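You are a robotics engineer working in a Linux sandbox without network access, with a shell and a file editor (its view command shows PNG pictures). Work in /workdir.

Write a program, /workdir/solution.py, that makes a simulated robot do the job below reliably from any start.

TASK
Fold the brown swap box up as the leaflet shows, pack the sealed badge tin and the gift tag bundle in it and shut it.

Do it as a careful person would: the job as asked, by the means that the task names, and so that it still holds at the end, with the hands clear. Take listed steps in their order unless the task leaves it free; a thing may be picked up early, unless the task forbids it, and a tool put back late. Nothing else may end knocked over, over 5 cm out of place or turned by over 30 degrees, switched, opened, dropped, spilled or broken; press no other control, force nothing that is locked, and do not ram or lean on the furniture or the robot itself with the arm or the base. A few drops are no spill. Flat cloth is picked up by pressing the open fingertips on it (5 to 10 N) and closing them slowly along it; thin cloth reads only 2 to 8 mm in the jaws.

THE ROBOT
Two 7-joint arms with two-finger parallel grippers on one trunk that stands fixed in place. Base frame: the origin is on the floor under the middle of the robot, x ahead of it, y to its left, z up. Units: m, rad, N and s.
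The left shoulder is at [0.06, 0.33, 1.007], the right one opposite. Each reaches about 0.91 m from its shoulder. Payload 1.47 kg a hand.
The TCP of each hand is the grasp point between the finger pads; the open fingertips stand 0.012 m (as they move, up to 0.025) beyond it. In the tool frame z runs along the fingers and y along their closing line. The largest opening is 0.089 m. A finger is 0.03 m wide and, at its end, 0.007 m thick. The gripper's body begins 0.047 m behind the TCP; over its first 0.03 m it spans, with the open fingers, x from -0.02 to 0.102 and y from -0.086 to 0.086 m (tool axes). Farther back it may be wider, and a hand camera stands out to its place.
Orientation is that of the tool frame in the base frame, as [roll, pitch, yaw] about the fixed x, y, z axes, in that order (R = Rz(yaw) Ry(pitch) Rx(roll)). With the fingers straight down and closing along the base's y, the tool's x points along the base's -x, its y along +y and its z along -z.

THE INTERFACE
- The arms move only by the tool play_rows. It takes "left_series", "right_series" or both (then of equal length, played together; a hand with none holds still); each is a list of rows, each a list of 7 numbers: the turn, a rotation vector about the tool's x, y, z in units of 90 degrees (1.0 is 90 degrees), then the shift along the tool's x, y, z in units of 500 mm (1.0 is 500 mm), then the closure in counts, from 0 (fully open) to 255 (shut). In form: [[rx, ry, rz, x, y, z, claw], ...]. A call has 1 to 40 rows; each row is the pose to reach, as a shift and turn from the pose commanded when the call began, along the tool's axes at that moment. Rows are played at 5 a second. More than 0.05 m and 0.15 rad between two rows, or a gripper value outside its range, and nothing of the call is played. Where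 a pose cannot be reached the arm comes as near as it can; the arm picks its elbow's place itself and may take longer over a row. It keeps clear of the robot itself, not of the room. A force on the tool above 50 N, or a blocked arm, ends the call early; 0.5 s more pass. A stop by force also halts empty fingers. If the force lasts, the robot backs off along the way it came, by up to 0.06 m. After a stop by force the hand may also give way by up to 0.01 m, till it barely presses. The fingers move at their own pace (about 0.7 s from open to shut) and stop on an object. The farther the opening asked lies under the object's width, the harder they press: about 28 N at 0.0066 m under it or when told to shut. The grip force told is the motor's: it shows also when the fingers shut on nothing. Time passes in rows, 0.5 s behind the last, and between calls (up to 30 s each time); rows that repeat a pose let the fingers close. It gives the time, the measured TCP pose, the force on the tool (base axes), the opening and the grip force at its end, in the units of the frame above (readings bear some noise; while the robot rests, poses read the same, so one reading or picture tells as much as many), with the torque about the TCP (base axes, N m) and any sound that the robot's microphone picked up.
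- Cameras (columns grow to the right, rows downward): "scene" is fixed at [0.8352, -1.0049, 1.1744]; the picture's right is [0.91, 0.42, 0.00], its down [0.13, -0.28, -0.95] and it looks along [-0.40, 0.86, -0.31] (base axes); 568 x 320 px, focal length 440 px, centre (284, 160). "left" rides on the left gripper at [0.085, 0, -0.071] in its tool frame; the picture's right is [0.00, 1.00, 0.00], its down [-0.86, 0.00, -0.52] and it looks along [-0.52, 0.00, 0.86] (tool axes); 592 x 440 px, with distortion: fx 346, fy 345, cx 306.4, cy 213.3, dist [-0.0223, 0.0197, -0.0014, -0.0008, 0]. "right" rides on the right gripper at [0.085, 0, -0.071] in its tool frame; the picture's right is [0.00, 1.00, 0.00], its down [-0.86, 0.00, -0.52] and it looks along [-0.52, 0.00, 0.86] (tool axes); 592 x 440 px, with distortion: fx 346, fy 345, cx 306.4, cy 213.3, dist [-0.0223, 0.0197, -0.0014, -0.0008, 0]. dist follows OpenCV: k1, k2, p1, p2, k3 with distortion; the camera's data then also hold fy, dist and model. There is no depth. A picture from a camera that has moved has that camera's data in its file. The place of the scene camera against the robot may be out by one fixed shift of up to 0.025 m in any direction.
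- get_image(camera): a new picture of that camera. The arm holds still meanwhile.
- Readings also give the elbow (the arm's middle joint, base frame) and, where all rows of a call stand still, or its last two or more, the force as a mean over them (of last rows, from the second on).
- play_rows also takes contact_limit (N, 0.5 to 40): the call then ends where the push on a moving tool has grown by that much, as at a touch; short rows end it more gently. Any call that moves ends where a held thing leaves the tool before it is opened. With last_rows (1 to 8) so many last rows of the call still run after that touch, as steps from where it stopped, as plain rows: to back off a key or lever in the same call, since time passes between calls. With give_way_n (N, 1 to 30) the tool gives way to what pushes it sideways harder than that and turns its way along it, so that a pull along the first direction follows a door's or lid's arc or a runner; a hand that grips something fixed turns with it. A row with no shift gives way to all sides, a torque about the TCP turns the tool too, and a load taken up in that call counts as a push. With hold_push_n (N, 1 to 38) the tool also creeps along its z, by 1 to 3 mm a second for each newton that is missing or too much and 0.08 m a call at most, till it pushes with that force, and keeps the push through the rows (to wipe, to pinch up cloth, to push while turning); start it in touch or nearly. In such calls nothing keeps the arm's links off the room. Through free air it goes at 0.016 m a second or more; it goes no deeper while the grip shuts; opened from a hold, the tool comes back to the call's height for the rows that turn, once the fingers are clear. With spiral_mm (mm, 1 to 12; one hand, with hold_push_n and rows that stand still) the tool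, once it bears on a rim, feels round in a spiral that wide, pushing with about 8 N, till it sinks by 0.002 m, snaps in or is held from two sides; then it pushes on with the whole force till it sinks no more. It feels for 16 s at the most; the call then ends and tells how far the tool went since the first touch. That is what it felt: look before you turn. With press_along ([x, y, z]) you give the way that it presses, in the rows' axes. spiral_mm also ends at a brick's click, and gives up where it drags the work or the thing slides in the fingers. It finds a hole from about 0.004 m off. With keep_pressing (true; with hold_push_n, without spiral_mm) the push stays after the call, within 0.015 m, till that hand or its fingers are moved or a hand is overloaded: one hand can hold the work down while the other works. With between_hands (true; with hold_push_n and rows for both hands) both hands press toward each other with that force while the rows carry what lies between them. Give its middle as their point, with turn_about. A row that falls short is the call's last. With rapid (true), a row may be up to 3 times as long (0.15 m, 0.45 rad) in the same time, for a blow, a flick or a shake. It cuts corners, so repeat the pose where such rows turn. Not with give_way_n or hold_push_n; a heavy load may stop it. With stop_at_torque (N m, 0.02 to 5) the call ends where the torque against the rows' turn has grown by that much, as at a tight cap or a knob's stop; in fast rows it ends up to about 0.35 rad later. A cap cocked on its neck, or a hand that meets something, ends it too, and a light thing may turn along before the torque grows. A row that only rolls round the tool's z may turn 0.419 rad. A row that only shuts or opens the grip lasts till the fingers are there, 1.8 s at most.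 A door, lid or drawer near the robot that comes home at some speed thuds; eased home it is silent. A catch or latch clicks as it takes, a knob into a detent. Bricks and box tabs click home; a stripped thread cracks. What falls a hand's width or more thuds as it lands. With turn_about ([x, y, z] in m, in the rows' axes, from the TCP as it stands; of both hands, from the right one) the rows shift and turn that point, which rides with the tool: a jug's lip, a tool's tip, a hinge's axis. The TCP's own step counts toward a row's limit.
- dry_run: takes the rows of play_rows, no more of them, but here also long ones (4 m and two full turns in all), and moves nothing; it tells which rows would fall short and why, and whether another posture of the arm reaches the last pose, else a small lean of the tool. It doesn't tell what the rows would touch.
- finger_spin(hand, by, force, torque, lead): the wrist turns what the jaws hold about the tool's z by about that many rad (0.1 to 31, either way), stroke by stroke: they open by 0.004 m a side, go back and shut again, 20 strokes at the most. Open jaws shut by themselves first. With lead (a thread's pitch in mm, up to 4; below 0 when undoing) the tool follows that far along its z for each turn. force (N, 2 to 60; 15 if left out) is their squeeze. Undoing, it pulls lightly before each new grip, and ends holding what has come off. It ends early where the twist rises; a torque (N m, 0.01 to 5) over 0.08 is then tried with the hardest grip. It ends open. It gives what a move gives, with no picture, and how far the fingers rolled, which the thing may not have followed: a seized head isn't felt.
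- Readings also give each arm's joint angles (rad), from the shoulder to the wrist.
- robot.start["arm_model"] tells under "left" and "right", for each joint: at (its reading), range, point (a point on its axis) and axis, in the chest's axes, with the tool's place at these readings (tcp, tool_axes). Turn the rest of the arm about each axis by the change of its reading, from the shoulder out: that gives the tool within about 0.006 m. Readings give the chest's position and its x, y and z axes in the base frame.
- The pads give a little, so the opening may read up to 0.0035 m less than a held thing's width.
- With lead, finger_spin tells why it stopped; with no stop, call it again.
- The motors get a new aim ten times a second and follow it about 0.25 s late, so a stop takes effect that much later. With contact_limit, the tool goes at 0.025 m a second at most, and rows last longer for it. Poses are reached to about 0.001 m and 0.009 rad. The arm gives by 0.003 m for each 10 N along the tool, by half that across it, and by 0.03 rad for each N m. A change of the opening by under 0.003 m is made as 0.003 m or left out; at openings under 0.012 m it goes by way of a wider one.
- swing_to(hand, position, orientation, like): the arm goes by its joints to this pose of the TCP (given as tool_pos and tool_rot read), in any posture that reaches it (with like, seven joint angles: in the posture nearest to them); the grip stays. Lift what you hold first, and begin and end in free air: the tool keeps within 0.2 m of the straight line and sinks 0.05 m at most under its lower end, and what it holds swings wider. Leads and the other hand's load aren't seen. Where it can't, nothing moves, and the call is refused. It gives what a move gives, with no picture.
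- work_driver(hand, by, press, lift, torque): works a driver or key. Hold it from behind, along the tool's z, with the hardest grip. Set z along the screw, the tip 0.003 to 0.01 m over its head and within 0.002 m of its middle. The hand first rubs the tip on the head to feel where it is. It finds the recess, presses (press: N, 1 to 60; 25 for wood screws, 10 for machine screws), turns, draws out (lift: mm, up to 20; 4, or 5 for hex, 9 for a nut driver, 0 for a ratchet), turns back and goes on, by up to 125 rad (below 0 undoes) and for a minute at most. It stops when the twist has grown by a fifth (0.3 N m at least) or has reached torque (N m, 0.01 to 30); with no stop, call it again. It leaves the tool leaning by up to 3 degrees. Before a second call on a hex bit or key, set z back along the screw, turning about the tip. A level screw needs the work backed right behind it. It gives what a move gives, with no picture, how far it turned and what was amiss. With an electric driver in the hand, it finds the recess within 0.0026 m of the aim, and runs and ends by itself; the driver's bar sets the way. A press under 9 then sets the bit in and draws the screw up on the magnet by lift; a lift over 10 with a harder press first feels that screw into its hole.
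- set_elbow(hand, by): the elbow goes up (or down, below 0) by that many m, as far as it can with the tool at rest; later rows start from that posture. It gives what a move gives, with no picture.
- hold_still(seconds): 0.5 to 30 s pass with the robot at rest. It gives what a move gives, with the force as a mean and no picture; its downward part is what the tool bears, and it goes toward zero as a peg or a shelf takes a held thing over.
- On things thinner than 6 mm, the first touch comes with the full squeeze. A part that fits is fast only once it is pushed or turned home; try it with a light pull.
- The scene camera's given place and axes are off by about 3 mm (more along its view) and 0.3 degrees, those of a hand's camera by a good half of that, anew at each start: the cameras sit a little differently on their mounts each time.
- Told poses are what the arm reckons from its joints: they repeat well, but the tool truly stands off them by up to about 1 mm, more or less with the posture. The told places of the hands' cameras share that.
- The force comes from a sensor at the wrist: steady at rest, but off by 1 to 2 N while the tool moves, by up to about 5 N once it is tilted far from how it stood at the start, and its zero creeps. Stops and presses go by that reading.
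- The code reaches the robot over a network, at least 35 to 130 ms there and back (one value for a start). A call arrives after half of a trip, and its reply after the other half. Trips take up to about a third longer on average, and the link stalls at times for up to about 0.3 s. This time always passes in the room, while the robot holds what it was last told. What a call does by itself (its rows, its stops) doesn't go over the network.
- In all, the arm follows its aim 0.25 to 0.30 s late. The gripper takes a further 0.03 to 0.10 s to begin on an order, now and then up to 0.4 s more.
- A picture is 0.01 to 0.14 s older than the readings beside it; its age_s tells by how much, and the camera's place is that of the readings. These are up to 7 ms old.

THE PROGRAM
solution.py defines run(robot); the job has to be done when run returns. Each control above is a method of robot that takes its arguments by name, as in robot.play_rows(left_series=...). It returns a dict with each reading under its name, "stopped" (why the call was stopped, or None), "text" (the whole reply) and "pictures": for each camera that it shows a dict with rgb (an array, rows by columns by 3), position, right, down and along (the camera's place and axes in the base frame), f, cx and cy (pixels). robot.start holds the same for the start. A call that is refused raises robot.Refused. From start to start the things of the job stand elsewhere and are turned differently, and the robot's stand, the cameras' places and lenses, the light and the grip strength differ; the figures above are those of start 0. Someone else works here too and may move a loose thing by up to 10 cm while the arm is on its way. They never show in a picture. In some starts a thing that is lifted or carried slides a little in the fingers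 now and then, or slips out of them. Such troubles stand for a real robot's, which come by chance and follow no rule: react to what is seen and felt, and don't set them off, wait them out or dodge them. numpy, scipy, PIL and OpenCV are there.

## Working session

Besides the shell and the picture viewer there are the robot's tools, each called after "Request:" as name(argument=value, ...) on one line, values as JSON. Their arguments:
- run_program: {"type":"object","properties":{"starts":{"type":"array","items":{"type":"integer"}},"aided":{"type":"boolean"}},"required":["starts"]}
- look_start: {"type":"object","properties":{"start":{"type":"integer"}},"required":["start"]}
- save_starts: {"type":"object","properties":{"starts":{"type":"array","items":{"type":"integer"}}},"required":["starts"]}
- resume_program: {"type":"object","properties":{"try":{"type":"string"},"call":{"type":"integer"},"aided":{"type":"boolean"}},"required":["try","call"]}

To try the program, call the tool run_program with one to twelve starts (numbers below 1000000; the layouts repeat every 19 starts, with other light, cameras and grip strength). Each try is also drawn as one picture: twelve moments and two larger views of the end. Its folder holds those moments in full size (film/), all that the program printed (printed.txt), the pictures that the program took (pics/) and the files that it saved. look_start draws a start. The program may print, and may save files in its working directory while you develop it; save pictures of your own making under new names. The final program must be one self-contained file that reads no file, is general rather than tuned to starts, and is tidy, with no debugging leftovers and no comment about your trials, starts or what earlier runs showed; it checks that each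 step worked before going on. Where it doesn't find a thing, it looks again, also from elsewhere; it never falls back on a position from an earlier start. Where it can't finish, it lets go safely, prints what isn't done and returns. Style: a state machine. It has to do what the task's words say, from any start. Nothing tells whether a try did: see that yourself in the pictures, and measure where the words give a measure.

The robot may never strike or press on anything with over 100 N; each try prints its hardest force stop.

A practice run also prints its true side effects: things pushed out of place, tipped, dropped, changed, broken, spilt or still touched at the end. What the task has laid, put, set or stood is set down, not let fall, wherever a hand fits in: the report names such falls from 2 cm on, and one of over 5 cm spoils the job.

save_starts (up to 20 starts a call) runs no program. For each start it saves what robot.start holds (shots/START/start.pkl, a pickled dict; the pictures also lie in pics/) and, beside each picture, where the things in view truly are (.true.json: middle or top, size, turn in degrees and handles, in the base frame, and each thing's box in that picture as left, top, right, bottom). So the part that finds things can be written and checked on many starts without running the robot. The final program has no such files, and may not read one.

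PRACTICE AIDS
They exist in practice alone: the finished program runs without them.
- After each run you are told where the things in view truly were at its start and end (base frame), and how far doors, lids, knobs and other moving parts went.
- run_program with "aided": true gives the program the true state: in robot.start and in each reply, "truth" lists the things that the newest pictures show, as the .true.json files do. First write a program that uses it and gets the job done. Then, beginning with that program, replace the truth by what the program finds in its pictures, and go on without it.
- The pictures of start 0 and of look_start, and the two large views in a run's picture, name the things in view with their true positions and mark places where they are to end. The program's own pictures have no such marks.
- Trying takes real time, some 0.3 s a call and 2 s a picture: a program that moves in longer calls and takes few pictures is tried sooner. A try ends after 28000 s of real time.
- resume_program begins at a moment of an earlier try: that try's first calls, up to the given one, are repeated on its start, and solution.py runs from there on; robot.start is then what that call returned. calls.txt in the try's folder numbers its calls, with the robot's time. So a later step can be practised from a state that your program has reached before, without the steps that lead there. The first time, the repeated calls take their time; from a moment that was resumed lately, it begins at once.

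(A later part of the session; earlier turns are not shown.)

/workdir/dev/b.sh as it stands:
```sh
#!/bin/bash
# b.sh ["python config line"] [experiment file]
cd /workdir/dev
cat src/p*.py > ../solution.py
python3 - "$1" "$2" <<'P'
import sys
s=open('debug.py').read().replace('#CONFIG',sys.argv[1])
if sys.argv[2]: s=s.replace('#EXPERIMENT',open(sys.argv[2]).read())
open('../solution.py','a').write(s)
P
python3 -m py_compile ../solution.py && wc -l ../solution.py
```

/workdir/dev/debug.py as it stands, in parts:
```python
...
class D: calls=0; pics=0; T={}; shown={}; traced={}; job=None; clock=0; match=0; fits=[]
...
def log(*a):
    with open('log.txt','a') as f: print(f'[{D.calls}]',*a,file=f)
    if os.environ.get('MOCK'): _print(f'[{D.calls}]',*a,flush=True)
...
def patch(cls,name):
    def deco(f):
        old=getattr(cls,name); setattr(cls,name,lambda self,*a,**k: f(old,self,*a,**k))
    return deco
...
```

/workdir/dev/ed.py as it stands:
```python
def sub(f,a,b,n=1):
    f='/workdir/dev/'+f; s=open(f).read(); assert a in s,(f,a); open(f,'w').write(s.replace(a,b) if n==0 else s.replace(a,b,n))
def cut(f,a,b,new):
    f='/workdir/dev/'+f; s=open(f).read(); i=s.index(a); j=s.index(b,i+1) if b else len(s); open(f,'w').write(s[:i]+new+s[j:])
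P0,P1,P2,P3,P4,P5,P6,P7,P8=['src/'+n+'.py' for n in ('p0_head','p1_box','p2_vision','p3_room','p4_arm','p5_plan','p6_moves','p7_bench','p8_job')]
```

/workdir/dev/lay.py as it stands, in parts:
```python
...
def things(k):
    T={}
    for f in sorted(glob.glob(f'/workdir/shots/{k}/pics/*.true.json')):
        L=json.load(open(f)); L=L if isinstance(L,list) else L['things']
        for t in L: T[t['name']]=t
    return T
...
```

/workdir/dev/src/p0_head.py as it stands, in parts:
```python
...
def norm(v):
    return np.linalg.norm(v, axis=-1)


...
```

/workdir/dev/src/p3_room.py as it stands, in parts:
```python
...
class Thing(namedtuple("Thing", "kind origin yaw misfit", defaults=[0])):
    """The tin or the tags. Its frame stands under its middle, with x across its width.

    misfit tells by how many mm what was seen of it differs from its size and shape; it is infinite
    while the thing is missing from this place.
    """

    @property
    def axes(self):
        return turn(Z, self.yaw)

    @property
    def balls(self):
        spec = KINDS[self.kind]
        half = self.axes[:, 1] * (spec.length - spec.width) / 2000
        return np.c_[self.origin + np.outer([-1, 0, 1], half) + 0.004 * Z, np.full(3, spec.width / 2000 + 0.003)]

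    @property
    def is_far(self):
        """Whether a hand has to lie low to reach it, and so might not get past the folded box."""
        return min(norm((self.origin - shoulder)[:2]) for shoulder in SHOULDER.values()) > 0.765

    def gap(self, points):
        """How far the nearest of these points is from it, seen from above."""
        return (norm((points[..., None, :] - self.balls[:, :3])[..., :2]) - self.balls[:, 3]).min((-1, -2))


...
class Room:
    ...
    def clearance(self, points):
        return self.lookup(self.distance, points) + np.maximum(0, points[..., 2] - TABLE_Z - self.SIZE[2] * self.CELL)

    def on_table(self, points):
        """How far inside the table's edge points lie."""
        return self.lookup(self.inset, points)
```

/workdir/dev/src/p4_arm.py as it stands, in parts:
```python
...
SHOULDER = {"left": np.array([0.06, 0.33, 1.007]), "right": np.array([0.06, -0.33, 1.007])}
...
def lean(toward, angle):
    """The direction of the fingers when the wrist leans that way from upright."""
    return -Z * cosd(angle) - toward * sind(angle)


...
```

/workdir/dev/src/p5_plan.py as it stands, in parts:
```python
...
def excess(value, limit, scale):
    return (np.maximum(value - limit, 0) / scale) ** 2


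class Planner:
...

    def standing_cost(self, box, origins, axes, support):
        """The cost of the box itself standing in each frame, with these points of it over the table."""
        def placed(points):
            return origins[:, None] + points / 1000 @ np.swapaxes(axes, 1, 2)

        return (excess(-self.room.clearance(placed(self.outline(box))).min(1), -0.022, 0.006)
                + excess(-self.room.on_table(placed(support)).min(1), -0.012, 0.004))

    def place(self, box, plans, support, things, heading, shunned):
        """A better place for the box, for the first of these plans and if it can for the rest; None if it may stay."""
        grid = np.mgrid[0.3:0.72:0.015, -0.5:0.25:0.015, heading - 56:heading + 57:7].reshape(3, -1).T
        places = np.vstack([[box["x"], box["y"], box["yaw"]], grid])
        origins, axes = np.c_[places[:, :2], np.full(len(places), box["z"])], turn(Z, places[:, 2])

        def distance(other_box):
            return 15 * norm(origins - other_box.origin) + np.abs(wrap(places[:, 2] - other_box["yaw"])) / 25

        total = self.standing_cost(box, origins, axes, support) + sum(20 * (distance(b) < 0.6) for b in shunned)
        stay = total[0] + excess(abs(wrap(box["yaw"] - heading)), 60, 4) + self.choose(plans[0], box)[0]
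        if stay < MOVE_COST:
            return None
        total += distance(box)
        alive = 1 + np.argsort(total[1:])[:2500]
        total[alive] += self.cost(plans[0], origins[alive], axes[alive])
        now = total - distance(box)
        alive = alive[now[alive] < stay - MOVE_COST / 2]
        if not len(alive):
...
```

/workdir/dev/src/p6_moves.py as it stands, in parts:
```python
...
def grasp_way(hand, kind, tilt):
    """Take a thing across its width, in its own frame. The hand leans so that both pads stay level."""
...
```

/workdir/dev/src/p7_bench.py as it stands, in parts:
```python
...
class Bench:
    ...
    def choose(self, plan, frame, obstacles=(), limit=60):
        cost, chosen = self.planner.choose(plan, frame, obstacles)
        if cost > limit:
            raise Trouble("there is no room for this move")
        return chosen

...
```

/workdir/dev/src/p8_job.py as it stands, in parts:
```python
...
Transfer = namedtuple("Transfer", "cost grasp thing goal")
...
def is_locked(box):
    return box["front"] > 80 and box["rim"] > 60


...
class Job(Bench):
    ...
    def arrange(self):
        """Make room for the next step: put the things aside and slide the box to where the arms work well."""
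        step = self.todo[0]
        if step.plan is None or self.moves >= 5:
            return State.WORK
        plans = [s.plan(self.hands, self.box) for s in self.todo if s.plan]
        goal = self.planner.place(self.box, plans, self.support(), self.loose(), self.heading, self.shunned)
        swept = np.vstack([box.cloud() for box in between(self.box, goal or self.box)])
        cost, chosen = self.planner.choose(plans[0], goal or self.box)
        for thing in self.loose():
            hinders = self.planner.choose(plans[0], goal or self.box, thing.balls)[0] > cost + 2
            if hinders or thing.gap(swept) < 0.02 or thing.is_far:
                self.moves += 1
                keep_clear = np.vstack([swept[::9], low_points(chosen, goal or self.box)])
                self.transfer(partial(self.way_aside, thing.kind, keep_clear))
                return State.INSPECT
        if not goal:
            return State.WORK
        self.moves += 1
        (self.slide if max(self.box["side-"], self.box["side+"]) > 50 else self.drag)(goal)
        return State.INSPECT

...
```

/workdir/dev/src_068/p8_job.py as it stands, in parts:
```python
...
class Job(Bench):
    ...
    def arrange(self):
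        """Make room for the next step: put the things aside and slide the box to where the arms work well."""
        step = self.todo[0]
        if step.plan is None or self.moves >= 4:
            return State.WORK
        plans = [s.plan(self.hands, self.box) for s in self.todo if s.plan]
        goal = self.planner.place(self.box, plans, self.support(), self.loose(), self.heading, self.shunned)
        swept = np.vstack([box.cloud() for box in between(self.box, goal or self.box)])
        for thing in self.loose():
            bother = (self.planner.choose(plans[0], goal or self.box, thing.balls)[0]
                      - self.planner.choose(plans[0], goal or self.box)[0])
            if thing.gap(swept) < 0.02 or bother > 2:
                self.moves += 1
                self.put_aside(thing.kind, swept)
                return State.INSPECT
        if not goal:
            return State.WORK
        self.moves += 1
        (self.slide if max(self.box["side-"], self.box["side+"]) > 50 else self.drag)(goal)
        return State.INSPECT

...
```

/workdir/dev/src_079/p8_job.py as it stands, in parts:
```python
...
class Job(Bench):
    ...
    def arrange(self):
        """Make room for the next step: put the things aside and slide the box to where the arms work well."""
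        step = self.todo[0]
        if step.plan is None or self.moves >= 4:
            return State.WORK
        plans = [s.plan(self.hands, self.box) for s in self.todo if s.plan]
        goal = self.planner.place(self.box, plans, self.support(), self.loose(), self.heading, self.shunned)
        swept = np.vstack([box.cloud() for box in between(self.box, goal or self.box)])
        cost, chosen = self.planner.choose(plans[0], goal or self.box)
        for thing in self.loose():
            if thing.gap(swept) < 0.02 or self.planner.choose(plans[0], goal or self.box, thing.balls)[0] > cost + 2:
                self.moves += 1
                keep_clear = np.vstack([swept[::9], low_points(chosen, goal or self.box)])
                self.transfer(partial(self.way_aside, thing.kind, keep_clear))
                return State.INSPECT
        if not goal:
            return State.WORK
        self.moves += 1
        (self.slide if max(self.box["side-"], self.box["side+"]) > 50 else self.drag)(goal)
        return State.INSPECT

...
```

```bash
cd /workdir/dev; python3 - <<'E'
exec(open('ed.py').read())
cut(P3,'''    @property
    def is_far(self):''','''    def gap(self, points):''','''    @property
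    def berth(self):
        """The room that a hand needs beside it: the farther off it lies, the lower the hand has to lean."""
        reach = min(norm((self.origin - shoulder)[:2]) for shoulder in SHOULDER.values())
        return np.interp(reach, [0.76, 0.82, 0.86], [0, 0.08, 0.22])

''')
sub(P8,'''            hinders = self.planner.choose(plans[0], goal or self.box, thing.balls)[0] > cost + 2
            if hinders or thing.gap(swept) < 0.02 or thing.is_far:
''','''            if thing.gap(swept) < 0.02 or self.planner.choose(plans[0], goal or self.box, thing.balls)[0] > cost + 2:
''')
sub(P8,"if step.plan is None or self.moves >= 5:","if step.plan is None or self.moves >= 4:")
cut(P5,"    def standing_cost(","    def place(",'''    def standing_cost(self, box, origins, axes, support, things):
        """The cost of the box itself standing in each frame, with these points of it over the table."""
        def placed(points):
            return origins[:, None] + points / 1000 @ np.swapaxes(axes, 1, 2)

        outline = placed(self.outline(box))
        return (excess(-self.room.clearance(outline).min(1), -0.022, 0.006)
                + excess(-self.room.on_table(placed(support)).min(1), -0.012, 0.004)
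                + sum(excess(-t.gap(outline), -t.berth, 0.02) for t in things if t.berth and is_locked(box)))

''')
sub(P5,'''        total = self.standing_cost(box, origins, axes, support) + sum(20 * (distance(b) < 0.6) for b in shunned)
''','''        total = self.standing_cost(box, origins, axes, support, things) + sum(20 * (distance(b) < 0.6) for b in shunned)
''')
E
awk 'length>120{print FILENAME": "FNR}' src/*.py
export OMP_NUM_THREADS=1 OPENBLAS_NUM_THREADS=1 ALL=1
(python3 mock2.py 090_start36 085_start40 085_start43 090_start25 > /tmp/a.txt 2>&1 & python3 mock2.py 085_start45 085_start48 090_start52 084_start55 > /tmp/b.txt 2>&1 & wait); cat /tmp/a.txt /tmp/b.txt | grep -v "via\|^The"
```

```text
######### 090_start36 17 cpu 110 moves 4
    drag (0.582,0.001,328) -> (0.585,-0.005,-7)
   fold the left side up  slide (0.585,-0.005,-7) -> (0.570,0.010,-28)
   roll the inner wall in transfer tags right tilt 0 cost 4.5 [0.425 0.151] 193 -> [ 0.61  -0.225] 180 (0s)  |
   roll the inner wall in slide (0.570,0.010,-28) -> (0.540,0.010,0)
   fold the left wing   slide (0.540,0.010,0) -> (0.525,0.010,14)
   pack the tags   transfer tags right tilt 0 cost 0.1 [ 0.61  -0.225] 180 -> [0.498 0.003] 194 (0s)  |
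   pack the tin   transfer tin left tilt 58 cost 12.7 [0.86  0.014] 225 -> [ 0.635 -0.2  ] 180 (3s) 0l:down{reach: 4} |
   pack the tin   cost 6 0l:carry{reach: 3}
   pack the tin   transfer tin right tilt 0 cost 0.0 [ 0.635 -0.2  ] 285 -> [0.555 0.019] 284 (1s)  |
######### 085_start40 2 cpu 97 moves 3
    drag (0.600,0.012,330) -> (0.630,0.010,-7)
   fold the left side up  transfer tags right tilt 0 cost 6.8 [0.475 0.161] 336 -> [ 0.66  -0.275] 330 (0s)  |
   fold the left side up  slide (0.630,0.010,-7) -> (0.555,0.130,-7)
   press the tabs home   slide (0.555,0.130,-7) -> (0.570,0.130,21)
   pack the tags   transfer tags right tilt 0 cost 0.3 [ 0.66  -0.275] 330 -> [0.544 0.12 ] 21 (0s)  |
   pack the tin   transfer tin right tilt 45 cost 12.9 [ 0.877 -0.063] 270 -> [ 0.485 -0.1  ] 270 (2s) 0r:down{reach: 5} |
   pack the tin   transfer tin left tilt 0 cost 0.0 [ 0.485 -0.1  ] 285 -> [0.598 0.143] 291 (1s)  |
######### 085_start43 5 cpu 109 moves 3
    transfer tags left tilt 30 cost 14.6 [0.64  0.344] 210 -> [ 0.66 -0.2 ] 210 (0s)  |
    drag (0.606,0.158,338) -> (0.630,0.055,-7)
   fold the left side up  slide (0.630,0.055,-7) -> (0.555,0.100,0)
   press the tabs home   slide (0.555,0.100,0) -> (0.570,0.070,14)
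   pack the tags   transfer tags right tilt 0 cost 0.1 [ 0.66 -0.2 ] 210 -> [0.543 0.063] 194 (0s)  |
   pack the tin   transfer tin right tilt 45 cost 5.9 [ 0.836 -0.065] 261 -> [ 0.61 -0.15] 240 (3s)  |
   pack the tin   transfer tin right tilt 0 cost 0.0 [ 0.61 -0.15] 285 -> [0.6   0.079] 284 (1s)  |
######### 090_start25 6 cpu 86 moves 2
    drag (0.552,-0.163,212) -> (0.540,-0.170,180)
   press the tabs home   slide (0.540,-0.170,180) -> (0.600,-0.095,166)
   pack the tags   transfer tags left tilt 0 cost 0.4 [0.561 0.137] 98 -> [ 0.573 -0.088] 166 (0s)  |
   pack the tin   transfer tin right tilt 30 cost 6.4 [ 0.817 -0.133] 270 -> [0.41  0.025] 270 (3s)  |
   pack the tin   transfer tin right tilt 0 cost 0.0 [0.41  0.025] 435 -> [ 0.63  -0.104] 436 (1s)  |
######### 085_start45 7 cpu 111 moves 3
    drag (0.600,-0.118,328) -> (0.585,-0.080,-21)
   fold the front ears in transfer tags left tilt 0 cost 6.8 [0.621 0.285] 153 -> [0.36 0.1 ] 300 (0s)  |
   fold the front ears in slide (0.585,-0.080,-21) -> (0.570,-0.035,-7)
   fold the left wing   slide (0.570,-0.035,-7) -> (0.570,-0.035,21)
   pack the tags   transfer tags left tilt -12 cost 4.7 [0.36 0.1 ] 480 -> [ 0.544 -0.045] 201 (0s) 0l:down{room: 3} |
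   pack the tags   cost 5
   pack the tin   transfer tin right tilt 58 cost 7.7 [ 0.828 -0.062] 245 -> [ 0.635 -0.25 ] 240 (2s)  |
   pack the tin   transfer tin right tilt 0 cost 0.0 [ 0.635 -0.25 ] 285 -> [ 0.598 -0.022] 291 (1s)  |
######### 085_start48 10 cpu 106 moves 3
    transfer tags right tilt 0 cost 6.4 [0.45 0.21] 282 -> [ 0.635 -0.325] 270 (0s)  |
    drag (0.553,0.017,338) -> (0.555,-0.035,-14)
   press the tabs home   slide (0.555,-0.035,-14) -> (0.540,0.040,7)
   fold the left wing   slide (0.540,0.040,7) -> (0.525,0.040,28)
   pack the tags   transfer tags right tilt 0 cost 0.3 [ 0.635 -0.325] 270 -> [0.5   0.027] 208 (0s)  |
   pack the tin   transfer tin left tilt 30 cost 5.3 [0.816 0.032] 259 -> [ 0.61 -0.15] 270 (2s)  |
   pack the tin   transfer tin right tilt 0 cost 0.0 [ 0.61 -0.15] 300 -> [0.551 0.056] 298 (1s)  |
######### 090_start52 14 cpu 98 moves 2
    transfer tags right tilt 0 cost 10.7 [0.51 0.16] 333 -> [ 0.685 -0.45 ] 330 (0s)  |
    drag (0.635,-0.001,178) -> (0.540,-0.065,180)
   press the tabs home   slide (0.540,-0.065,180) -> (0.555,-0.065,173)
   pack the tags   transfer tags right tilt 0 cost 0.1 [ 0.685 -0.45 ] 330 -> [ 0.527 -0.062] 353 (0s)  |
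   pack the tin   transfer tin right tilt 30 cost 5.4 [ 0.81  -0.086] 271 -> [0.61 0.15] 270 (2s)  |
   pack the tin   transfer tin left tilt 0 cost 0.0 [0.61 0.15] 270 -> [ 0.586 -0.071] 263 (1s)  |
######### 084_start55 17 cpu 156 moves 5
    drag (0.580,0.003,328) -> (0.585,-0.005,-7)
   fold the left side up  slide (0.585,-0.005,-7) -> (0.570,0.010,-28)
   roll the inner wall in transfer tags right tilt 0 cost 4.5 [0.422 0.154] 192 -> [ 0.61  -0.225] 180 (0s)  |
   roll the inner wall in slide (0.570,0.010,-28) -> (0.540,0.025,0)
   press the tabs home   transfer tags right tilt 0 cost 4.5 [ 0.61  -0.225] 360 -> [ 0.66  -0.275] 0 (0s)  |
   press the tabs home   slide (0.540,0.025,0) -> (0.570,-0.110,21)
   raise the back wall   slide (0.570,-0.110,21) -> (0.495,0.040,7)
   pack the tags   transfer tags right tilt 0 cost 0.0 [ 0.66  -0.275] 0 -> [0.467 0.037] 7 (0s)  |
   pack the tin   transfer tin left tilt 58 cost 15.7 [0.862 0.023] 228 -> [ 0.61  -0.175] 180 (3s) 0l:down{reach: 5} |
   pack the tin   cost 9 0l:carry{reach: 3, room: 3}
   pack the tin   transfer tin right tilt 0 cost 0.0 [ 0.61  -0.175] 270 -> [0.526 0.046] 277 (1s)  |
```

```bash
cd /workdir/dev; cat > x92.py <<'E'
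@patch(Job,'way_in')
def _(old,self,kind,goals):
    r=old(self,kind,goals)
    if not D.T.get('forced'):
        D.T['forced']={'name':'forced'}
        return Transfer(1,grasp_way('right','tin',0),r.thing._replace(yaw=329),r.goal)
    return r
@patch(Job,'survey')
def _(old,self):
    r=old(self); self.todo=[s for s in self.todo if s.work=='tin']; return r
@patch(Rig,'call')
def _(old,self,control,**k):
    r=old(self,control,**k)
    if 'contact_limit' in k: log('  guard',r['right_tool_pos'],r['right_wrist_force'],r['stopped'],[t.get('now') for n,t in D.now.items() if 'basket' in n])
    return r
E
./b.sh "" x92.py
```

```text
2516 ../solution.py
```

Request:
run_program(starts=[35], aided=true)

```text
start 35: the program ran to its end; ended at 164 s after 85 calls; force stops 0; side effects: none; picture: runs/094_start35/film.png
truly, at the start (base frame, m): brown swap box middle [0.438, -0.284, 0.737], turned -169.0 degrees; sealed badge tin middle [0.686, -0.62, 0.743], turned 162.0 degrees; brown swap box inside top [0.438, -0.285, 0.738], turned -169.0 degrees; gift tag bundle middle [0.619, -0.182, 0.743], turned -92.0 degrees; brown swap box inner wall middle [0.41, -0.138, 0.737], turned to 0.0 degrees (shut 90.0, open 0.0); brown swap box right lid wing middle [0.388, -0.491, 0.737], turned to 0.0 degrees (shut 90.0, open 0.0); brown swap box wall top middle [0.415, -0.163, 0.737], turned to -0.0 degrees (shut 90.0, open 0.0); brown swap box right back ear middle [0.36, -0.398, 0.737], turned to 0.0 degrees (shut 90.0, open 0.0); brown swap box front wall middle [0.419, -0.187, 0.737], turned to -0.2 degrees (shut 90.0, open 0.0); brown swap box lid middle [0.474, -0.471, 0.737], turned to 0.0 degrees (shut 90.0, open 0.0); felt pen middle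 [0.544, -0.716, 0.86], turned -91.0 degrees; tape measure case middle [0.28, -0.221, 0.771], turned -75.0 degrees; brown swap box back wall middle [0.456, -0.38, 0.737], turned to 0.0 degrees (shut 90.0, open 0.0); brown swap box left front ear middle [0.515, -0.167, 0.737], turned to -0.0 degrees (shut 90.0, open 0.0); brown swap box right front ear middle [0.323, -0.203, 0.737], turned to -0.0 degrees (shut 90.0, open 0.0); brown swap box lid flap middle [0.49, -0.558, 0.737], turned to 0.1 degrees (shut 90.0, open 0.0)
truly, at the end (base frame, m): brown swap box middle [0.438, -0.284, 0.736], turned -169.0 degrees; sealed badge tin middle [0.411, -0.29, 0.746], turned 55.0 degrees; brown swap box inside top [0.438, -0.285, 0.738], turned -169.0 degrees; gift tag bundle middle [0.619, -0.182, 0.743], turned -92.0 degrees; brown swap box right back ear middle [0.36, -0.398, 0.737], turned to 0.0 degrees (shut 90.0, open 0.0); brown swap box right lid wing middle [0.388, -0.491, 0.737], turned to -0.0 degrees (shut 90.0, open 0.0); brown swap box back wall middle [0.456, -0.38, 0.736], turned to -0.0 degrees (shut 90.0, open 0.0); brown swap box lid middle [0.474, -0.471, 0.737], turned to 0.0 degrees (shut 90.0, open 0.0); brown swap box right side middle [0.341, -0.302, 0.737], turned to 0.0 degrees (shut 90.0, open 0.0); tape measure case middle [0.28, -0.221, 0.771], turned -75.0 degrees; brown swap box lid flap middle [0.49, -0.558, 0.737], turned to 0.1 degrees (shut 90.0, open 0.0); felt pen middle [0.545, -0.716, 0.86], turned -91.0 degrees; brown swap box left lid wing middle [0.561, -0.458, 0.737], turned to -0.0 degrees (shut 90.0, open 0.0); brown swap box left back ear middle [0.552, -0.361, 0.737], turned to 0.0 degrees (shut 90.0, open 0.0); brown swap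 box right front ear middle [0.323, -0.203, 0.737], turned to 0.0 degrees (shut 90.0, open 0.0); brown swap box left side middle [0.534, -0.265, 0.737], turned to 0.0 degrees (shut 90.0, open 0.0)
truly, parts that move: brown swap box inner wall turns from 90 (shut) to 0 (open) degrees: 0 at the start, 0 to 0 on the way, 0 at the end; brown swap box right lid wing turns from 90 (shut) to 0 (open) degrees: 0 at the start, 0 to 0 on the way, -0 at the end; brown swap box wall top turns from 90 (shut) to 0 (open) degrees: -0 at the start, -0 to -0 on the way, -0 at the end; brown swap box right back ear turns from 90 (shut) to 0 (open) degrees: 0 at the start, 0 to 0 on the way, 0 at the end; brown swap box front wall turns from 90 (shut) to 0 (open) degrees: -0.2 at the start, -0.2 to 0 on the way, 0 at the end; brown swap box lid turns from 90 (shut) to 0 (open) degrees: 0 at the start, 0 to 0 on the way, 0 at the end; brown swap box back wall turns from 90 (shut) to 0 (open) degrees: 0 at the start, 0 to 0 on the way, -0 at the end; brown swap box left front ear turns from 90 (shut) to 0 (open) degrees: -0 at the start, -0 to -0 on the way, 0 at the end
Trying to pack the tin: the hand touched something on its way down to the tin
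The box is folded, packed and shut.
```

```bash
cd /workdir/dev; cut -c1-200 ../runs/094_start35/log.txt; cp -r src src_094; ./b.sh ""
```

```text
[4]     via right [ 0.2  -0.63  1.05] direct cost 41 -> 26 0r:swing{room: 24}
[8]     via left [0.28 0.08 1.05] direct cost 21 -> 5 0l:swing{room: 3}
[14]     via right [ 0.37 -0.23  1.05] direct cost 36 -> 9 0r:swing{room: 6}
[17] survey m=0.98 (0.438,-0.283,191) [-0.  -0.4]
[17] == pack the tin  t=41
[17]   transfer tin right tilt 0 cost 1.0 [ 0.683 -0.62 ] 329 -> [ 0.408 -0.291] 281 (0s) 0r:down{room: 19} | 
[17]     via right [ 0.36 -0.46  1.05] direct cost 35 -> 19 0r:swing{room: 17}
[22]     sight ([1.0, -1.0], 0, 2)
[22]     cost 20 0r:carry{room: 19}
[23]   guard [0.6853, -0.6212, 0.8101] [0.4, 1.0, 1.3] stopped in row 9 (right hand): the force on the tool changed by as much as was asked; the commanded pose now lies on the row's line, as far along
Trying to pack the tin: the hand touched something on its way down to the tin
[23] == recover 
[31]   see r8+l9 m=0.97 err(-0.2,-1.0,-0.2)
[31] == pack the tin  t=63
[31]   transfer tin right tilt -12 cost 7.0 [ 0.684 -0.621] 374 -> [ 0.408 -0.29 ] 281 (0s) 0r:down{room: 5} | 
[36]     sight ([1.0, -1.0], 0, 2)
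[36]     cost 6 0r:carry{room: 5}
[37]   guard [0.6847, -0.6189, 0.7869] [-0.1, -0.1, 0.0] None [-0.5]
[38]     sight ([63.0, 20.0], 0, 6)
[38]   transfer tin right tilt -15 cost 13.6 [ 0.749 -0.602] 449 -> [ 0.685 -0.375] 120 (1s) 0r:down{room: 5} | 
[39]     via right [ 0.37 -0.45  1.05] direct cost 41 -> 8 0r:swing{room: 6}
[43]     sight ([-1.0, 0.0], 0, 5)
[43]     cost 6 0r:carry{room: 5}
[44]   guard [0.7446, -0.6024, 0.787] [-0.3, -0.4, 0.2] None [-0.5]
[45]     sight ([-1.0, -1.0], 0, 12)
[46]   guard [0.7443, -0.6022, 0.7658] [-0.6, -0.4, 0.2] None []
[49]     sight ([-10.0, -2.0], 0, 6)
[51]   guard [0.6922, -0.3751, 0.7775] [-0.2, -0.2, -0.5] None []
[52]   guard [0.6932, -0.3748, 0.7651] [-0.2, -0.5, -0.2] stopped in row 7 (right hand): the force on the tool changed by as much as was asked; the commanded pose now lies on the row's line, as far al
[54]     done tin err(-12,-2) tilt 0
[61]   see r15+l16 m=0.97 err(-0.3,-1.0,-0.2)
[61] == pack the tin  t=119
[61]   transfer tin right tilt 0 cost 0.8 [ 0.694 -0.371] 61 -> [ 0.408 -0.29 ] 281 (0s)  | 
[66]     sight ([2.0, -2.0], 0, 1)
[67]   guard [0.6962, -0.3728, 0.784] [-0.4, -0.3, -0.1] None []
[68]     sight ([-1.0, -0.0], 0, 4)
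[69]   guard [0.6964, -0.3726, 0.7623] [-0.5, -0.1, -0.2] None []
[72]     sight ([-3.0, 0.0], 0, 0)
[74]   guard [0.4108, -0.2901, 0.7759] [-0.4, -0.2, -0.8] None []
[75]   guard [0.4112, -0.2899, 0.7651] [-0.4, -0.5, -0.1] stopped in row 6 (right hand): the force on the tool changed by as much as was asked; the commanded pose now lies on the row's line, as far al
[77]     done
[84]   see r20+l21 m=0.98 err(-0.2,-1.2,-0.2)
[84] == finish 
The box is folded, packed and shut.
[85] final S-=0 S+=0 FE-=0 FE+=0 BE-=0 BE+=0 FW=0 WT=-0 IW=0 BW=-0 LID=0 W-=-0 W+=-0 FL=0 t=164
2501 ../solution.py
```

Request:
run_program(starts=[35,28,36,25,40,42], aided=true)

```text
start 35: the program ran to its end; ended at 1642 s after 740 calls; force stops 0; side effects: none; picture: runs/095_start35/film.png
truly, at the start (base frame, m): brown swap box middle [0.438, -0.284, 0.737], turned -169.0 degrees; sealed badge tin middle [0.686, -0.62, 0.743], turned 162.0 degrees; brown swap box inside top [0.438, -0.285, 0.738], turned -169.0 degrees; gift tag bundle middle [0.619, -0.182, 0.743], turned -92.0 degrees; brown swap box inner wall middle [0.41, -0.138, 0.737], turned to 0.0 degrees (shut 90.0, open 0.0); brown swap box right lid wing middle [0.388, -0.491, 0.737], turned to 0.0 degrees (shut 90.0, open 0.0); brown swap box wall top middle [0.415, -0.163, 0.737], turned to -0.0 degrees (shut 90.0, open 0.0); brown swap box right back ear middle [0.36, -0.398, 0.737], turned to 0.0 degrees (shut 90.0, open 0.0); brown swap box front wall middle [0.419, -0.187, 0.737], turned to -0.2 degrees (shut 90.0, open 0.0); brown swap box lid middle [0.474, -0.471, 0.737], turned to 0.0 degrees (shut 90.0, open 0.0); felt pen middle [0.544, -0.716, 0.86], turned -91.0 degrees;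 tape measure case middle [0.28, -0.221, 0.771], turned -75.0 degrees; brown swap box back wall middle [0.456, -0.38, 0.737], turned to 0.0 degrees (shut 90.0, open 0.0); brown swap box left front ear middle [0.515, -0.167, 0.737], turned to -0.0 degrees (shut 90.0, open 0.0); brown swap box right front ear middle [0.323, -0.203, 0.737], turned to -0.0 degrees (shut 90.0, open 0.0); brown swap box lid flap middle [0.49, -0.558, 0.737], turned to 0.1 degrees (shut 90.0, open 0.0)
truly, at the end (base frame, m): brown swap box middle [0.543, -0.197, 0.736], turned 166.0 degrees; brown swap box inside top [0.543, -0.199, 0.738], turned 166.0 degrees; felt pen middle [0.544, -0.716, 0.86], turned -91.0 degrees; felt pen middle [0.534, -0.768, 0.86], turned -90.0 degrees; felt pen middle [0.596, -0.726, 0.86], turned -90.0 degrees; black caddy cup middle [0.565, -0.747, 0.827], turned -90.0 degrees; felt pen middle [0.586, -0.778, 0.86], turned -91.0 degrees; tape measure case middle [0.28, -0.221, 0.771], turned -75.0 degrees
truly, parts that move: brown swap box inner wall turns from 90 (shut) to 0 (open) degrees: 0 at the start, 0 to 136.5 on the way, 94.8 at the end; brown swap box right lid wing turns from 90 (shut) to 0 (open) degrees: 0 at the start, 0 to 172 on the way, 93.3 at the end; brown swap box wall top turns from 90 (shut) to 0 (open) degrees: -0 at the start, -1.2 to 85.8 on the way, 84.2 at the end; brown swap box right back ear turns from 90 (shut) to 0 (open) degrees: 0 at the start, -17 to 97.1 on the way, 89.4 at the end; brown swap box front wall turns from 90 (shut) to 0 (open) degrees: -0.2 at the start, -0.2 to 90.7 on the way, 89.3 at the end; brown swap box lid turns from 90 (shut) to 0 (open) degrees: 0 at the start, -0.6 to 93.3 on the way, 93.3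 at the end; brown swap box back wall turns from 90 (shut) to 0 (open) degrees: 0 at the start, -1.5 to 90.6 on the way, 88.5 at the end; brown swap box left front ear turns from 90 (shut) to 0 (open) degrees: -0 at the start, -7.3 to 90.9 on the way, 89.5 at the end
The box is folded, packed and shut.

start 28: the program ran to its end; ended at 1460 s after 668 calls; force stops 0; side effects: none; picture: runs/095_start28/film.png
truly, at the start (base frame, m): brown swap box middle [0.412, -0.348, 0.736], turned -119.0 degrees; sealed badge tin middle [0.675, -0.509, 0.746], turned 61.0 degrees; brown swap box inside top [0.413, -0.349, 0.738], turned -119.0 degrees; gift tag bundle middle [0.469, -0.156, 0.743], turned -70.0 degrees; felt pen middle [0.544, -0.616, 0.86], turned -90.0 degrees; felt pen middle [0.535, -0.668, 0.86], turned -90.0 degrees; felt pen middle [0.596, -0.626, 0.86], turned -90.0 degrees; brown swap box right back ear middle [0.45, -0.481, 0.736], turned to 0.0 degrees (shut 90.0, open 0.0); brown swap box right side middle [0.364, -0.434, 0.736], turned to 0.0 degrees (shut 90.0, open 0.0); black caddy cup middle [0.565, -0.647, 0.827], turned -90.0 degrees; felt pen middle [0.587, -0.677, 0.86], turned -90.0 degrees; brown swap box right lid wing middle [0.539, -0.519, 0.737], turned to -0.0 degrees (shut 90.0, open 0.0); brown swap box back wall middle [0.498, -0.395, 0.736], turned to -0.0 degrees (shut 90.0, open 0.0); felt pen middle [0.651, -0.645, 0.86], turned -90.0 degrees; brown swap box right front ear middle [0.276, -0.386, 0.737], turned to 0.0 degrees (shut 90.0, open 0.0); tape measure case middle [0.28, -0.121, 0.771], turned -75.0 degrees
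truly, at the end (base frame, m): brown swap box inside top [0.541, -0.125, 0.738], turned 166.0 degrees
truly, parts that move: brown swap box right back ear turns from 90 (shut) to 0 (open) degrees: 0 at the start, -17.6 to 100.6 on the way, 89.4 at the end; brown swap box right side turns from 90 (shut) to 0 (open) degrees: 0 at the start, 0 to 143.3 on the way, 89.5 at the end; brown swap box right lid wing turns from 90 (shut) to 0 (open) degrees: -0 at the start, -0 to 165.6 on the way, 91.3 at the end; brown swap box back wall turns from 90 (shut) to 0 (open) degrees: -0 at the start, -1.3 to 90.6 on the way, 88.5 at the end; brown swap box right front ear turns from 90 (shut) to 0 (open) degrees: 0 at the start, -17.6 to 90.9 on the way, 89.5 at the end; brown swap box lid turns from 90 (shut) to 0 (open) degrees: 0 at the start, -0.4 to 94.2 on the way, 94.2 at the end; brown swap box left side turns from 90 (shut) to 0 (open) degrees: 0 at the start, 0 to 142.1 on the way, 89.5 at the end; brown swap box left back ear turns from 90 (shut) to 0 (open) degrees: 0 at the start, -14.2 to 90.1 on the way, 89.4 at the end
The box is folded, packed and shut.

start 36: the program ran to its end; ended at 1335 s after 621 calls; force stops 0; side effects: none; picture: runs/095_start36/film.png
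truly, at the start (base frame, m): brown swap box middle [0.581, 0.003, 0.736], turned -32.0 degrees; sealed badge tin middle [0.861, 0.02, 0.743], turned -51.0 degrees; brown swap box inside top [0.582, 0.004, 0.738], turned -32.0 degrees; gift tag bundle middle [0.425, 0.154, 0.743], turned -167.0 degrees; brown swap box inner wall middle [0.502, -0.122, 0.736], turned to 0.0 degrees (shut 90.0, open 0.0); brown swap box wall top middle [0.515, -0.101, 0.736], turned to 0.0 degrees (shut 90.0, open 0.0); brown swap box front wall middle [0.528, -0.08, 0.736], turned to -0.0 degrees (shut 90.0, open 0.0); brown swap box left front ear middle [0.444, -0.029, 0.736], turned to -0.0 degrees (shut 90.0, open 0.0); tape measure case middle [0.319, 0.077, 0.771], turned -30.0 degrees; brown swap box left back ear middle [0.551, 0.138, 0.736], turned to 0.0 degrees (shut 90.0, open 0.0); brown swap box right front ear middle [0.61, -0.134, 0.736], turned to -0.0 degrees (shut 90.0, open 0.0); brown swap box left side middle [0.498, 0.056, 0.736], turned to 0.0 degrees (shut 90.0, open 0.0); brown swap box left lid wing middle [0.61, 0.214, 0.736], turned to 0.0 degrees (shut 90.0, open 0.0); brown swap box back wall middle [0.634, 0.086, 0.736], turned to -0.0 degrees (shut 90.0, open 0.0); brown swap box right side middle [0.664, -0.05, 0.736], turned to 0.0 degrees (shut 90.0, open 0.0); brown swap box lid middle [0.683, 0.165, 0.736], turned to 0.0 degrees (shut 90.0, open 0.0)
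truly, at the end (base frame, m): brown swap box middle [0.53, 0.012, 0.736], turned 15.0 degrees; brown swap box inside top [0.53, 0.013, 0.738], turned 15.0 degrees
truly, parts that move: brown swap box inner wall turns from 90 (shut) to 0 (open) degrees: 0 at the start, 0 to 119.7 on the way, 93 at the end; brown swap box wall top turns from 90 (shut) to 0 (open) degrees: 0 at the start, 0 to 87.1 on the way, 86.1 at the end; brown swap box front wall turns from 90 (shut) to 0 (open) degrees: -0 at the start, -0.1 to 90.7 on the way, 89.3 at the end; brown swap box left front ear turns from 90 (shut) to 0 (open) degrees: -0 at the start, -23.8 to 90.9 on the way, 89.5 at the end; brown swap box left back ear turns from 90 (shut) to 0 (open) degrees: 0 at the start, -23.7 to 90.1 on the way, 89.3 at the end; brown swap box right front ear turns from 90 (shut) to 0 (open) degrees: -0 at the start, -5.9 to 90.9 on the way, 89.5 at the end; brown swap box left side turns from 90 (shut) to 0 (open) degrees: 0 at the start, 0 to 145.2 on the way, 89.2 at the end; brown swap box left lid wing turns from 90 (shut) to 0 (open) degrees: 0 at the start, 0 to 165.8 on the way, 90.8 at the end
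The box is folded, packed and shut.

start 25: the program ran to its end; ended at 1369 s after 645 calls; force stops 0; side effects: none; picture: runs/095_start25/film.png
truly, at the start (base frame, m): brown swap box middle [0.553, -0.165, 0.737], turned -148.0 degrees; sealed badge tin middle [0.821, -0.133, 0.743], turned -95.0 degrees; brown swap box inside top [0.554, -0.166, 0.738], turned -148.0 degrees; gift tag bundle middle [0.563, 0.135, 0.743], turned 98.0 degrees; brown swap box inner wall middle [0.475, -0.039, 0.737], turned to 0.0 degrees (shut 90.0, open 0.0); brown swap box wall top middle [0.488, -0.06, 0.737], turned to -0.0 degrees (shut 90.0, open 0.0); brown swap box left front ear middle [0.584, -0.028, 0.737], turned to -0.0 degrees (shut 90.0, open 0.0); tape measure case middle [0.354, -0.099, 0.771], turned -30.0 degrees; brown swap box front wall middle [0.501, -0.081, 0.737], turned to -0.2 degrees (shut 90.0, open 0.0); brown swap box right side middle [0.47, -0.216, 0.737], turned to -0.0 degrees (shut 90.0, open 0.0); brown swap box right front ear middle [0.417, -0.131, 0.737], turned to -0.0 degrees (shut 90.0, open 0.0); brown swap box right back ear middle [0.521, -0.299, 0.737], turned to 0.0 degrees (shut 90.0, open 0.0); brown swap box back wall middle [0.605, -0.248, 0.737], turned to 0.0 degrees (shut 90.0, open 0.0); brown swap box left side middle [0.637, -0.113, 0.737], turned to -0.0 degrees (shut 90.0, open 0.0); box leaflet middle [0.809, 0.23, 0.859], turned -38.0 degrees; brown swap box right lid wing middle [0.581, -0.376, 0.737], turned to 0.0 degrees (shut 90.0, open 0.0)
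truly, at the end (base frame, m): brown swap box inside top [0.605, -0.099, 0.738], turned 167.0 degrees
truly, parts that move: brown swap box inner wall turns from 90 (shut) to 0 (open) degrees: 0 at the start, 0 to 114.4 on the way, 91.6 at the end; brown swap box wall top turns from 90 (shut) to 0 (open) degrees: -0 at the start, -0 to 87.4 on the way, 87.4 at the end; brown swap box left front ear turns from 90 (shut) to 0 (open) degrees: -0 at the start, -7.5 to 107.8 on the way, 89.5 at the end; brown swap box front wall turns from 90 (shut) to 0 (open) degrees: -0.2 at the start, -0.2 to 91 on the way, 89.3 at the end; brown swap box right side turns from 90 (shut) to 0 (open) degrees: -0 at the start, -0 to 140.8 on the way, 89.4 at the end; brown swap box right front ear turns from 90 (shut) to 0 (open) degrees: -0 at the start, -11.8 to 101 on the way, 89.5 at the end; brown swap box right back ear turns from 90 (shut) to 0 (open) degrees: 0 at the start, -11.8 to 93.2 on the way, 89.5 at the end; brown swap box back wall turns from 90 (shut) to 0 (open) degrees: 0 at the start, -1.2 to 90.6 on the way, 87.2 at the end
The try to roll the inner wall in did not hold.
The box is folded, packed and shut.

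start 40: the program ran to its end; ended at 1526 s after 707 calls; force stops 1, the hardest at 50 N; side effects: none; picture: runs/095_start40/film.png
truly, at the start (base frame, m): brown swap box middle [0.6, 0.011, 0.736], turned -30.0 degrees; sealed badge tin middle [0.878, -0.064, 0.743], turned 90.0 degrees; brown swap box inside top [0.601, 0.012, 0.738], turned -30.0 degrees; gift tag bundle middle [0.476, 0.162, 0.743], turned -24.0 degrees; brown swap box inner wall middle [0.526, -0.117, 0.736], turned to 0.0 degrees (shut 90.0, open 0.0); tape measure case middle [0.389, 0.007, 0.771], turned -30.0 degrees; brown swap box wall top middle [0.538, -0.096, 0.736], turned to 0.0 degrees (shut 90.0, open 0.0); brown swap box left front ear middle [0.465, -0.027, 0.736], turned to -0.0 degrees (shut 90.0, open 0.0); brown swap box front wall middle [0.551, -0.074, 0.736], turned to -0.0 degrees (shut 90.0, open 0.0); brown swap box right front ear middle [0.635, -0.125, 0.736], turned to -0.0 degrees (shut 90.0, open 0.0); brown swap box left side middle [0.515, 0.06, 0.736], turned to 0.0 degrees (shut 90.0, open 0.0); brown swap box left back ear middle [0.564, 0.144, 0.736], turned to 0.0 degrees (shut 90.0, open 0.0); brown swap box right side middle [0.685, -0.038, 0.736], turned to 0.0 degrees (shut 90.0, open 0.0); brown swap box left lid wing middle [0.62, 0.223, 0.736], turned to 0.0 degrees (shut 90.0, open 0.0); brown swap box back wall middle [0.649, 0.096, 0.736], turned to -0.0 degrees (shut 90.0, open 0.0); brown swap box right back ear middle [0.733, 0.046, 0.736], turned to 0.0 degrees (shut 90.0, open 0.0)
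truly, at the end (base frame, m): brown swap box inside top [0.592, 0.148, 0.738], turned 20.0 degrees
truly, parts that move: brown swap box inner wall turns from 90 (shut) to 0 (open) degrees: 0 at the start, 0 to 138 on the way, 95.1 at the end; brown swap box wall top turns from 90 (shut) to 0 (open) degrees: 0 at the start, -0.8 to 85.8 on the way, 83.9 at the end; brown swap box left front ear turns from 90 (shut) to 0 (open) degrees: -0 at the start, -15.9 to 90.9 on the way, 89.5 at the end; brown swap box front wall turns from 90 (shut) to 0 (open) degrees: -0 at the start, -0.1 to 90.7 on the way, 89.3 at the end; brown swap box right front ear turns from 90 (shut) to 0 (open) degrees: -0 at the start, -8.2 to 90.9 on the way, 89.5 at the end; brown swap box left side turns from 90 (shut) to 0 (open) degrees: 0 at the start, 0 to 142.6 on the way, 89.4 at the end; brown swap box left back ear turns from 90 (shut) to 0 (open) degrees: 0 at the start, -15.8 to 102.9 on the way, 89.4 at the end; brown swap box right side turns from 90 (shut) to 0 (open) degrees: 0 at the start, 0 to 139.1 on the way, 89.4 at the end
The try to roll the inner wall in did not hold.
Trying to roll the inner wall in: stopped in row 3 (left hand): the force on the tool passed its limit at 50 N
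The box is folded, packed and shut.

start 42: the program ran to its end; ended at 1427 s after 644 calls; force stops 0; side effects: none; picture: runs/095_start42/film.png
truly, at the start (base frame, m): brown swap box middle [0.5, -0.249, 0.737], turned 116.0 degrees; sealed badge tin middle [0.474, -0.531, 0.743], turned 149.0 degrees; brown swap box inside top [0.499, -0.25, 0.738], turned 116.0 degrees; gift tag bundle middle [0.523, -0.057, 0.743], turned 17.0 degrees; brown swap box right side middle [0.457, -0.161, 0.737], turned to -0.0 degrees (shut 90.0, open 0.0); brown swap box right front ear middle [0.547, -0.117, 0.737], turned to -0.0 degrees (shut 90.0, open 0.0); tape measure case middle [0.28, -0.121, 0.771], turned -75.0 degrees; brown swap box lid flap middle [0.249, -0.373, 0.737], turned to 0.1 degrees (shut 90.0, open 0.0); brown swap box left lid wing middle [0.365, -0.414, 0.737], turned to 0.0 degrees (shut 90.0, open 0.0); brown swap box right back ear middle [0.369, -0.204, 0.737], turned to 0.0 degrees (shut 90.0, open 0.0); brown swap box lid middle [0.328, -0.334, 0.737], turned to 0.0 degrees (shut 90.0, open 0.0); brown swap box front wall middle [0.588, -0.206, 0.737], turned to -0.2 degrees (shut 90.0, open 0.0); brown swap box wall top middle [0.611, -0.195, 0.737], turned to -0.0 degrees (shut 90.0, open 0.0); brown swap box inner wall middle [0.633, -0.184, 0.737], turned to 0.0 degrees (shut 90.0, open 0.0); brown swap box left back ear middle [0.456, -0.38, 0.737], turned to 0.0 degrees (shut 90.0, open 0.0); brown swap box back wall middle [0.412, -0.293, 0.737], turned to 0.0 degrees (shut 90.0, open 0.0)
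truly, at the end (base frame, m): brown swap box inside top [0.546, -0.111, 0.738], turned 168.0 degrees; felt pen middle [0.544, -0.616, 0.86], turned -91.0 degrees; felt pen middle [0.535, -0.668, 0.86], turned -90.0 degrees; felt pen middle [0.596, -0.626, 0.86], turned -90.0 degrees; black caddy cup middle [0.565, -0.647, 0.827], turned -90.0 degrees; felt pen middle [0.587, -0.677, 0.86], turned -91.0 degrees; black caddy cup middle [0.537, -0.753, 0.827], turned -90.0 degrees; felt pen middle [0.651, -0.645, 0.86], turned -91.0 degrees; felt pen middle [0.641, -0.697, 0.86], turned -90.0 degrees; turning tool caddy basket middle [0.604, -0.714, 0.804], turned to -0.0 degrees (shut 0.0, open 360.0)
truly, parts that move: brown swap box right side turns from 90 (shut) to 0 (open) degrees: -0 at the start, -0 to 142.8 on the way, 89.4 at the end; brown swap box right front ear turns from 90 (shut) to 0 (open) degrees: -0 at the start, -16.5 to 90.9 on the way, 89.5 at the end; brown swap box lid flap turns from 90 (shut) to 0 (open) degrees: 0.1 at the start, -1.3 to 97.9 on the way, 85.2 at the end; brown swap box left lid wing turns from 90 (shut) to 0 (open) degrees: 0 at the start, 0 to 172 on the way, 93.7 at the end; brown swap box right back ear turns from 90 (shut) to 0 (open) degrees: 0 at the start, -16.4 to 97.3 on the way, 89.5 at the end; brown swap box lid turns from 90 (shut) to 0 (open) degrees: 0 at the start, -0.4 to 94.3 on the way, 94.3 at the end; brown swap box front wall turns from 90 (shut) to 0 (open) degrees: -0.2 at the start, -0.2 to 90.7 on the way, 89.3 at the end; brown swap box wall top turns from 90 (shut) to 0 (open) degrees: -0 at the start, -0.1 to 87 on the way, 85.3 at the end
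The box is folded, packed and shut.
```

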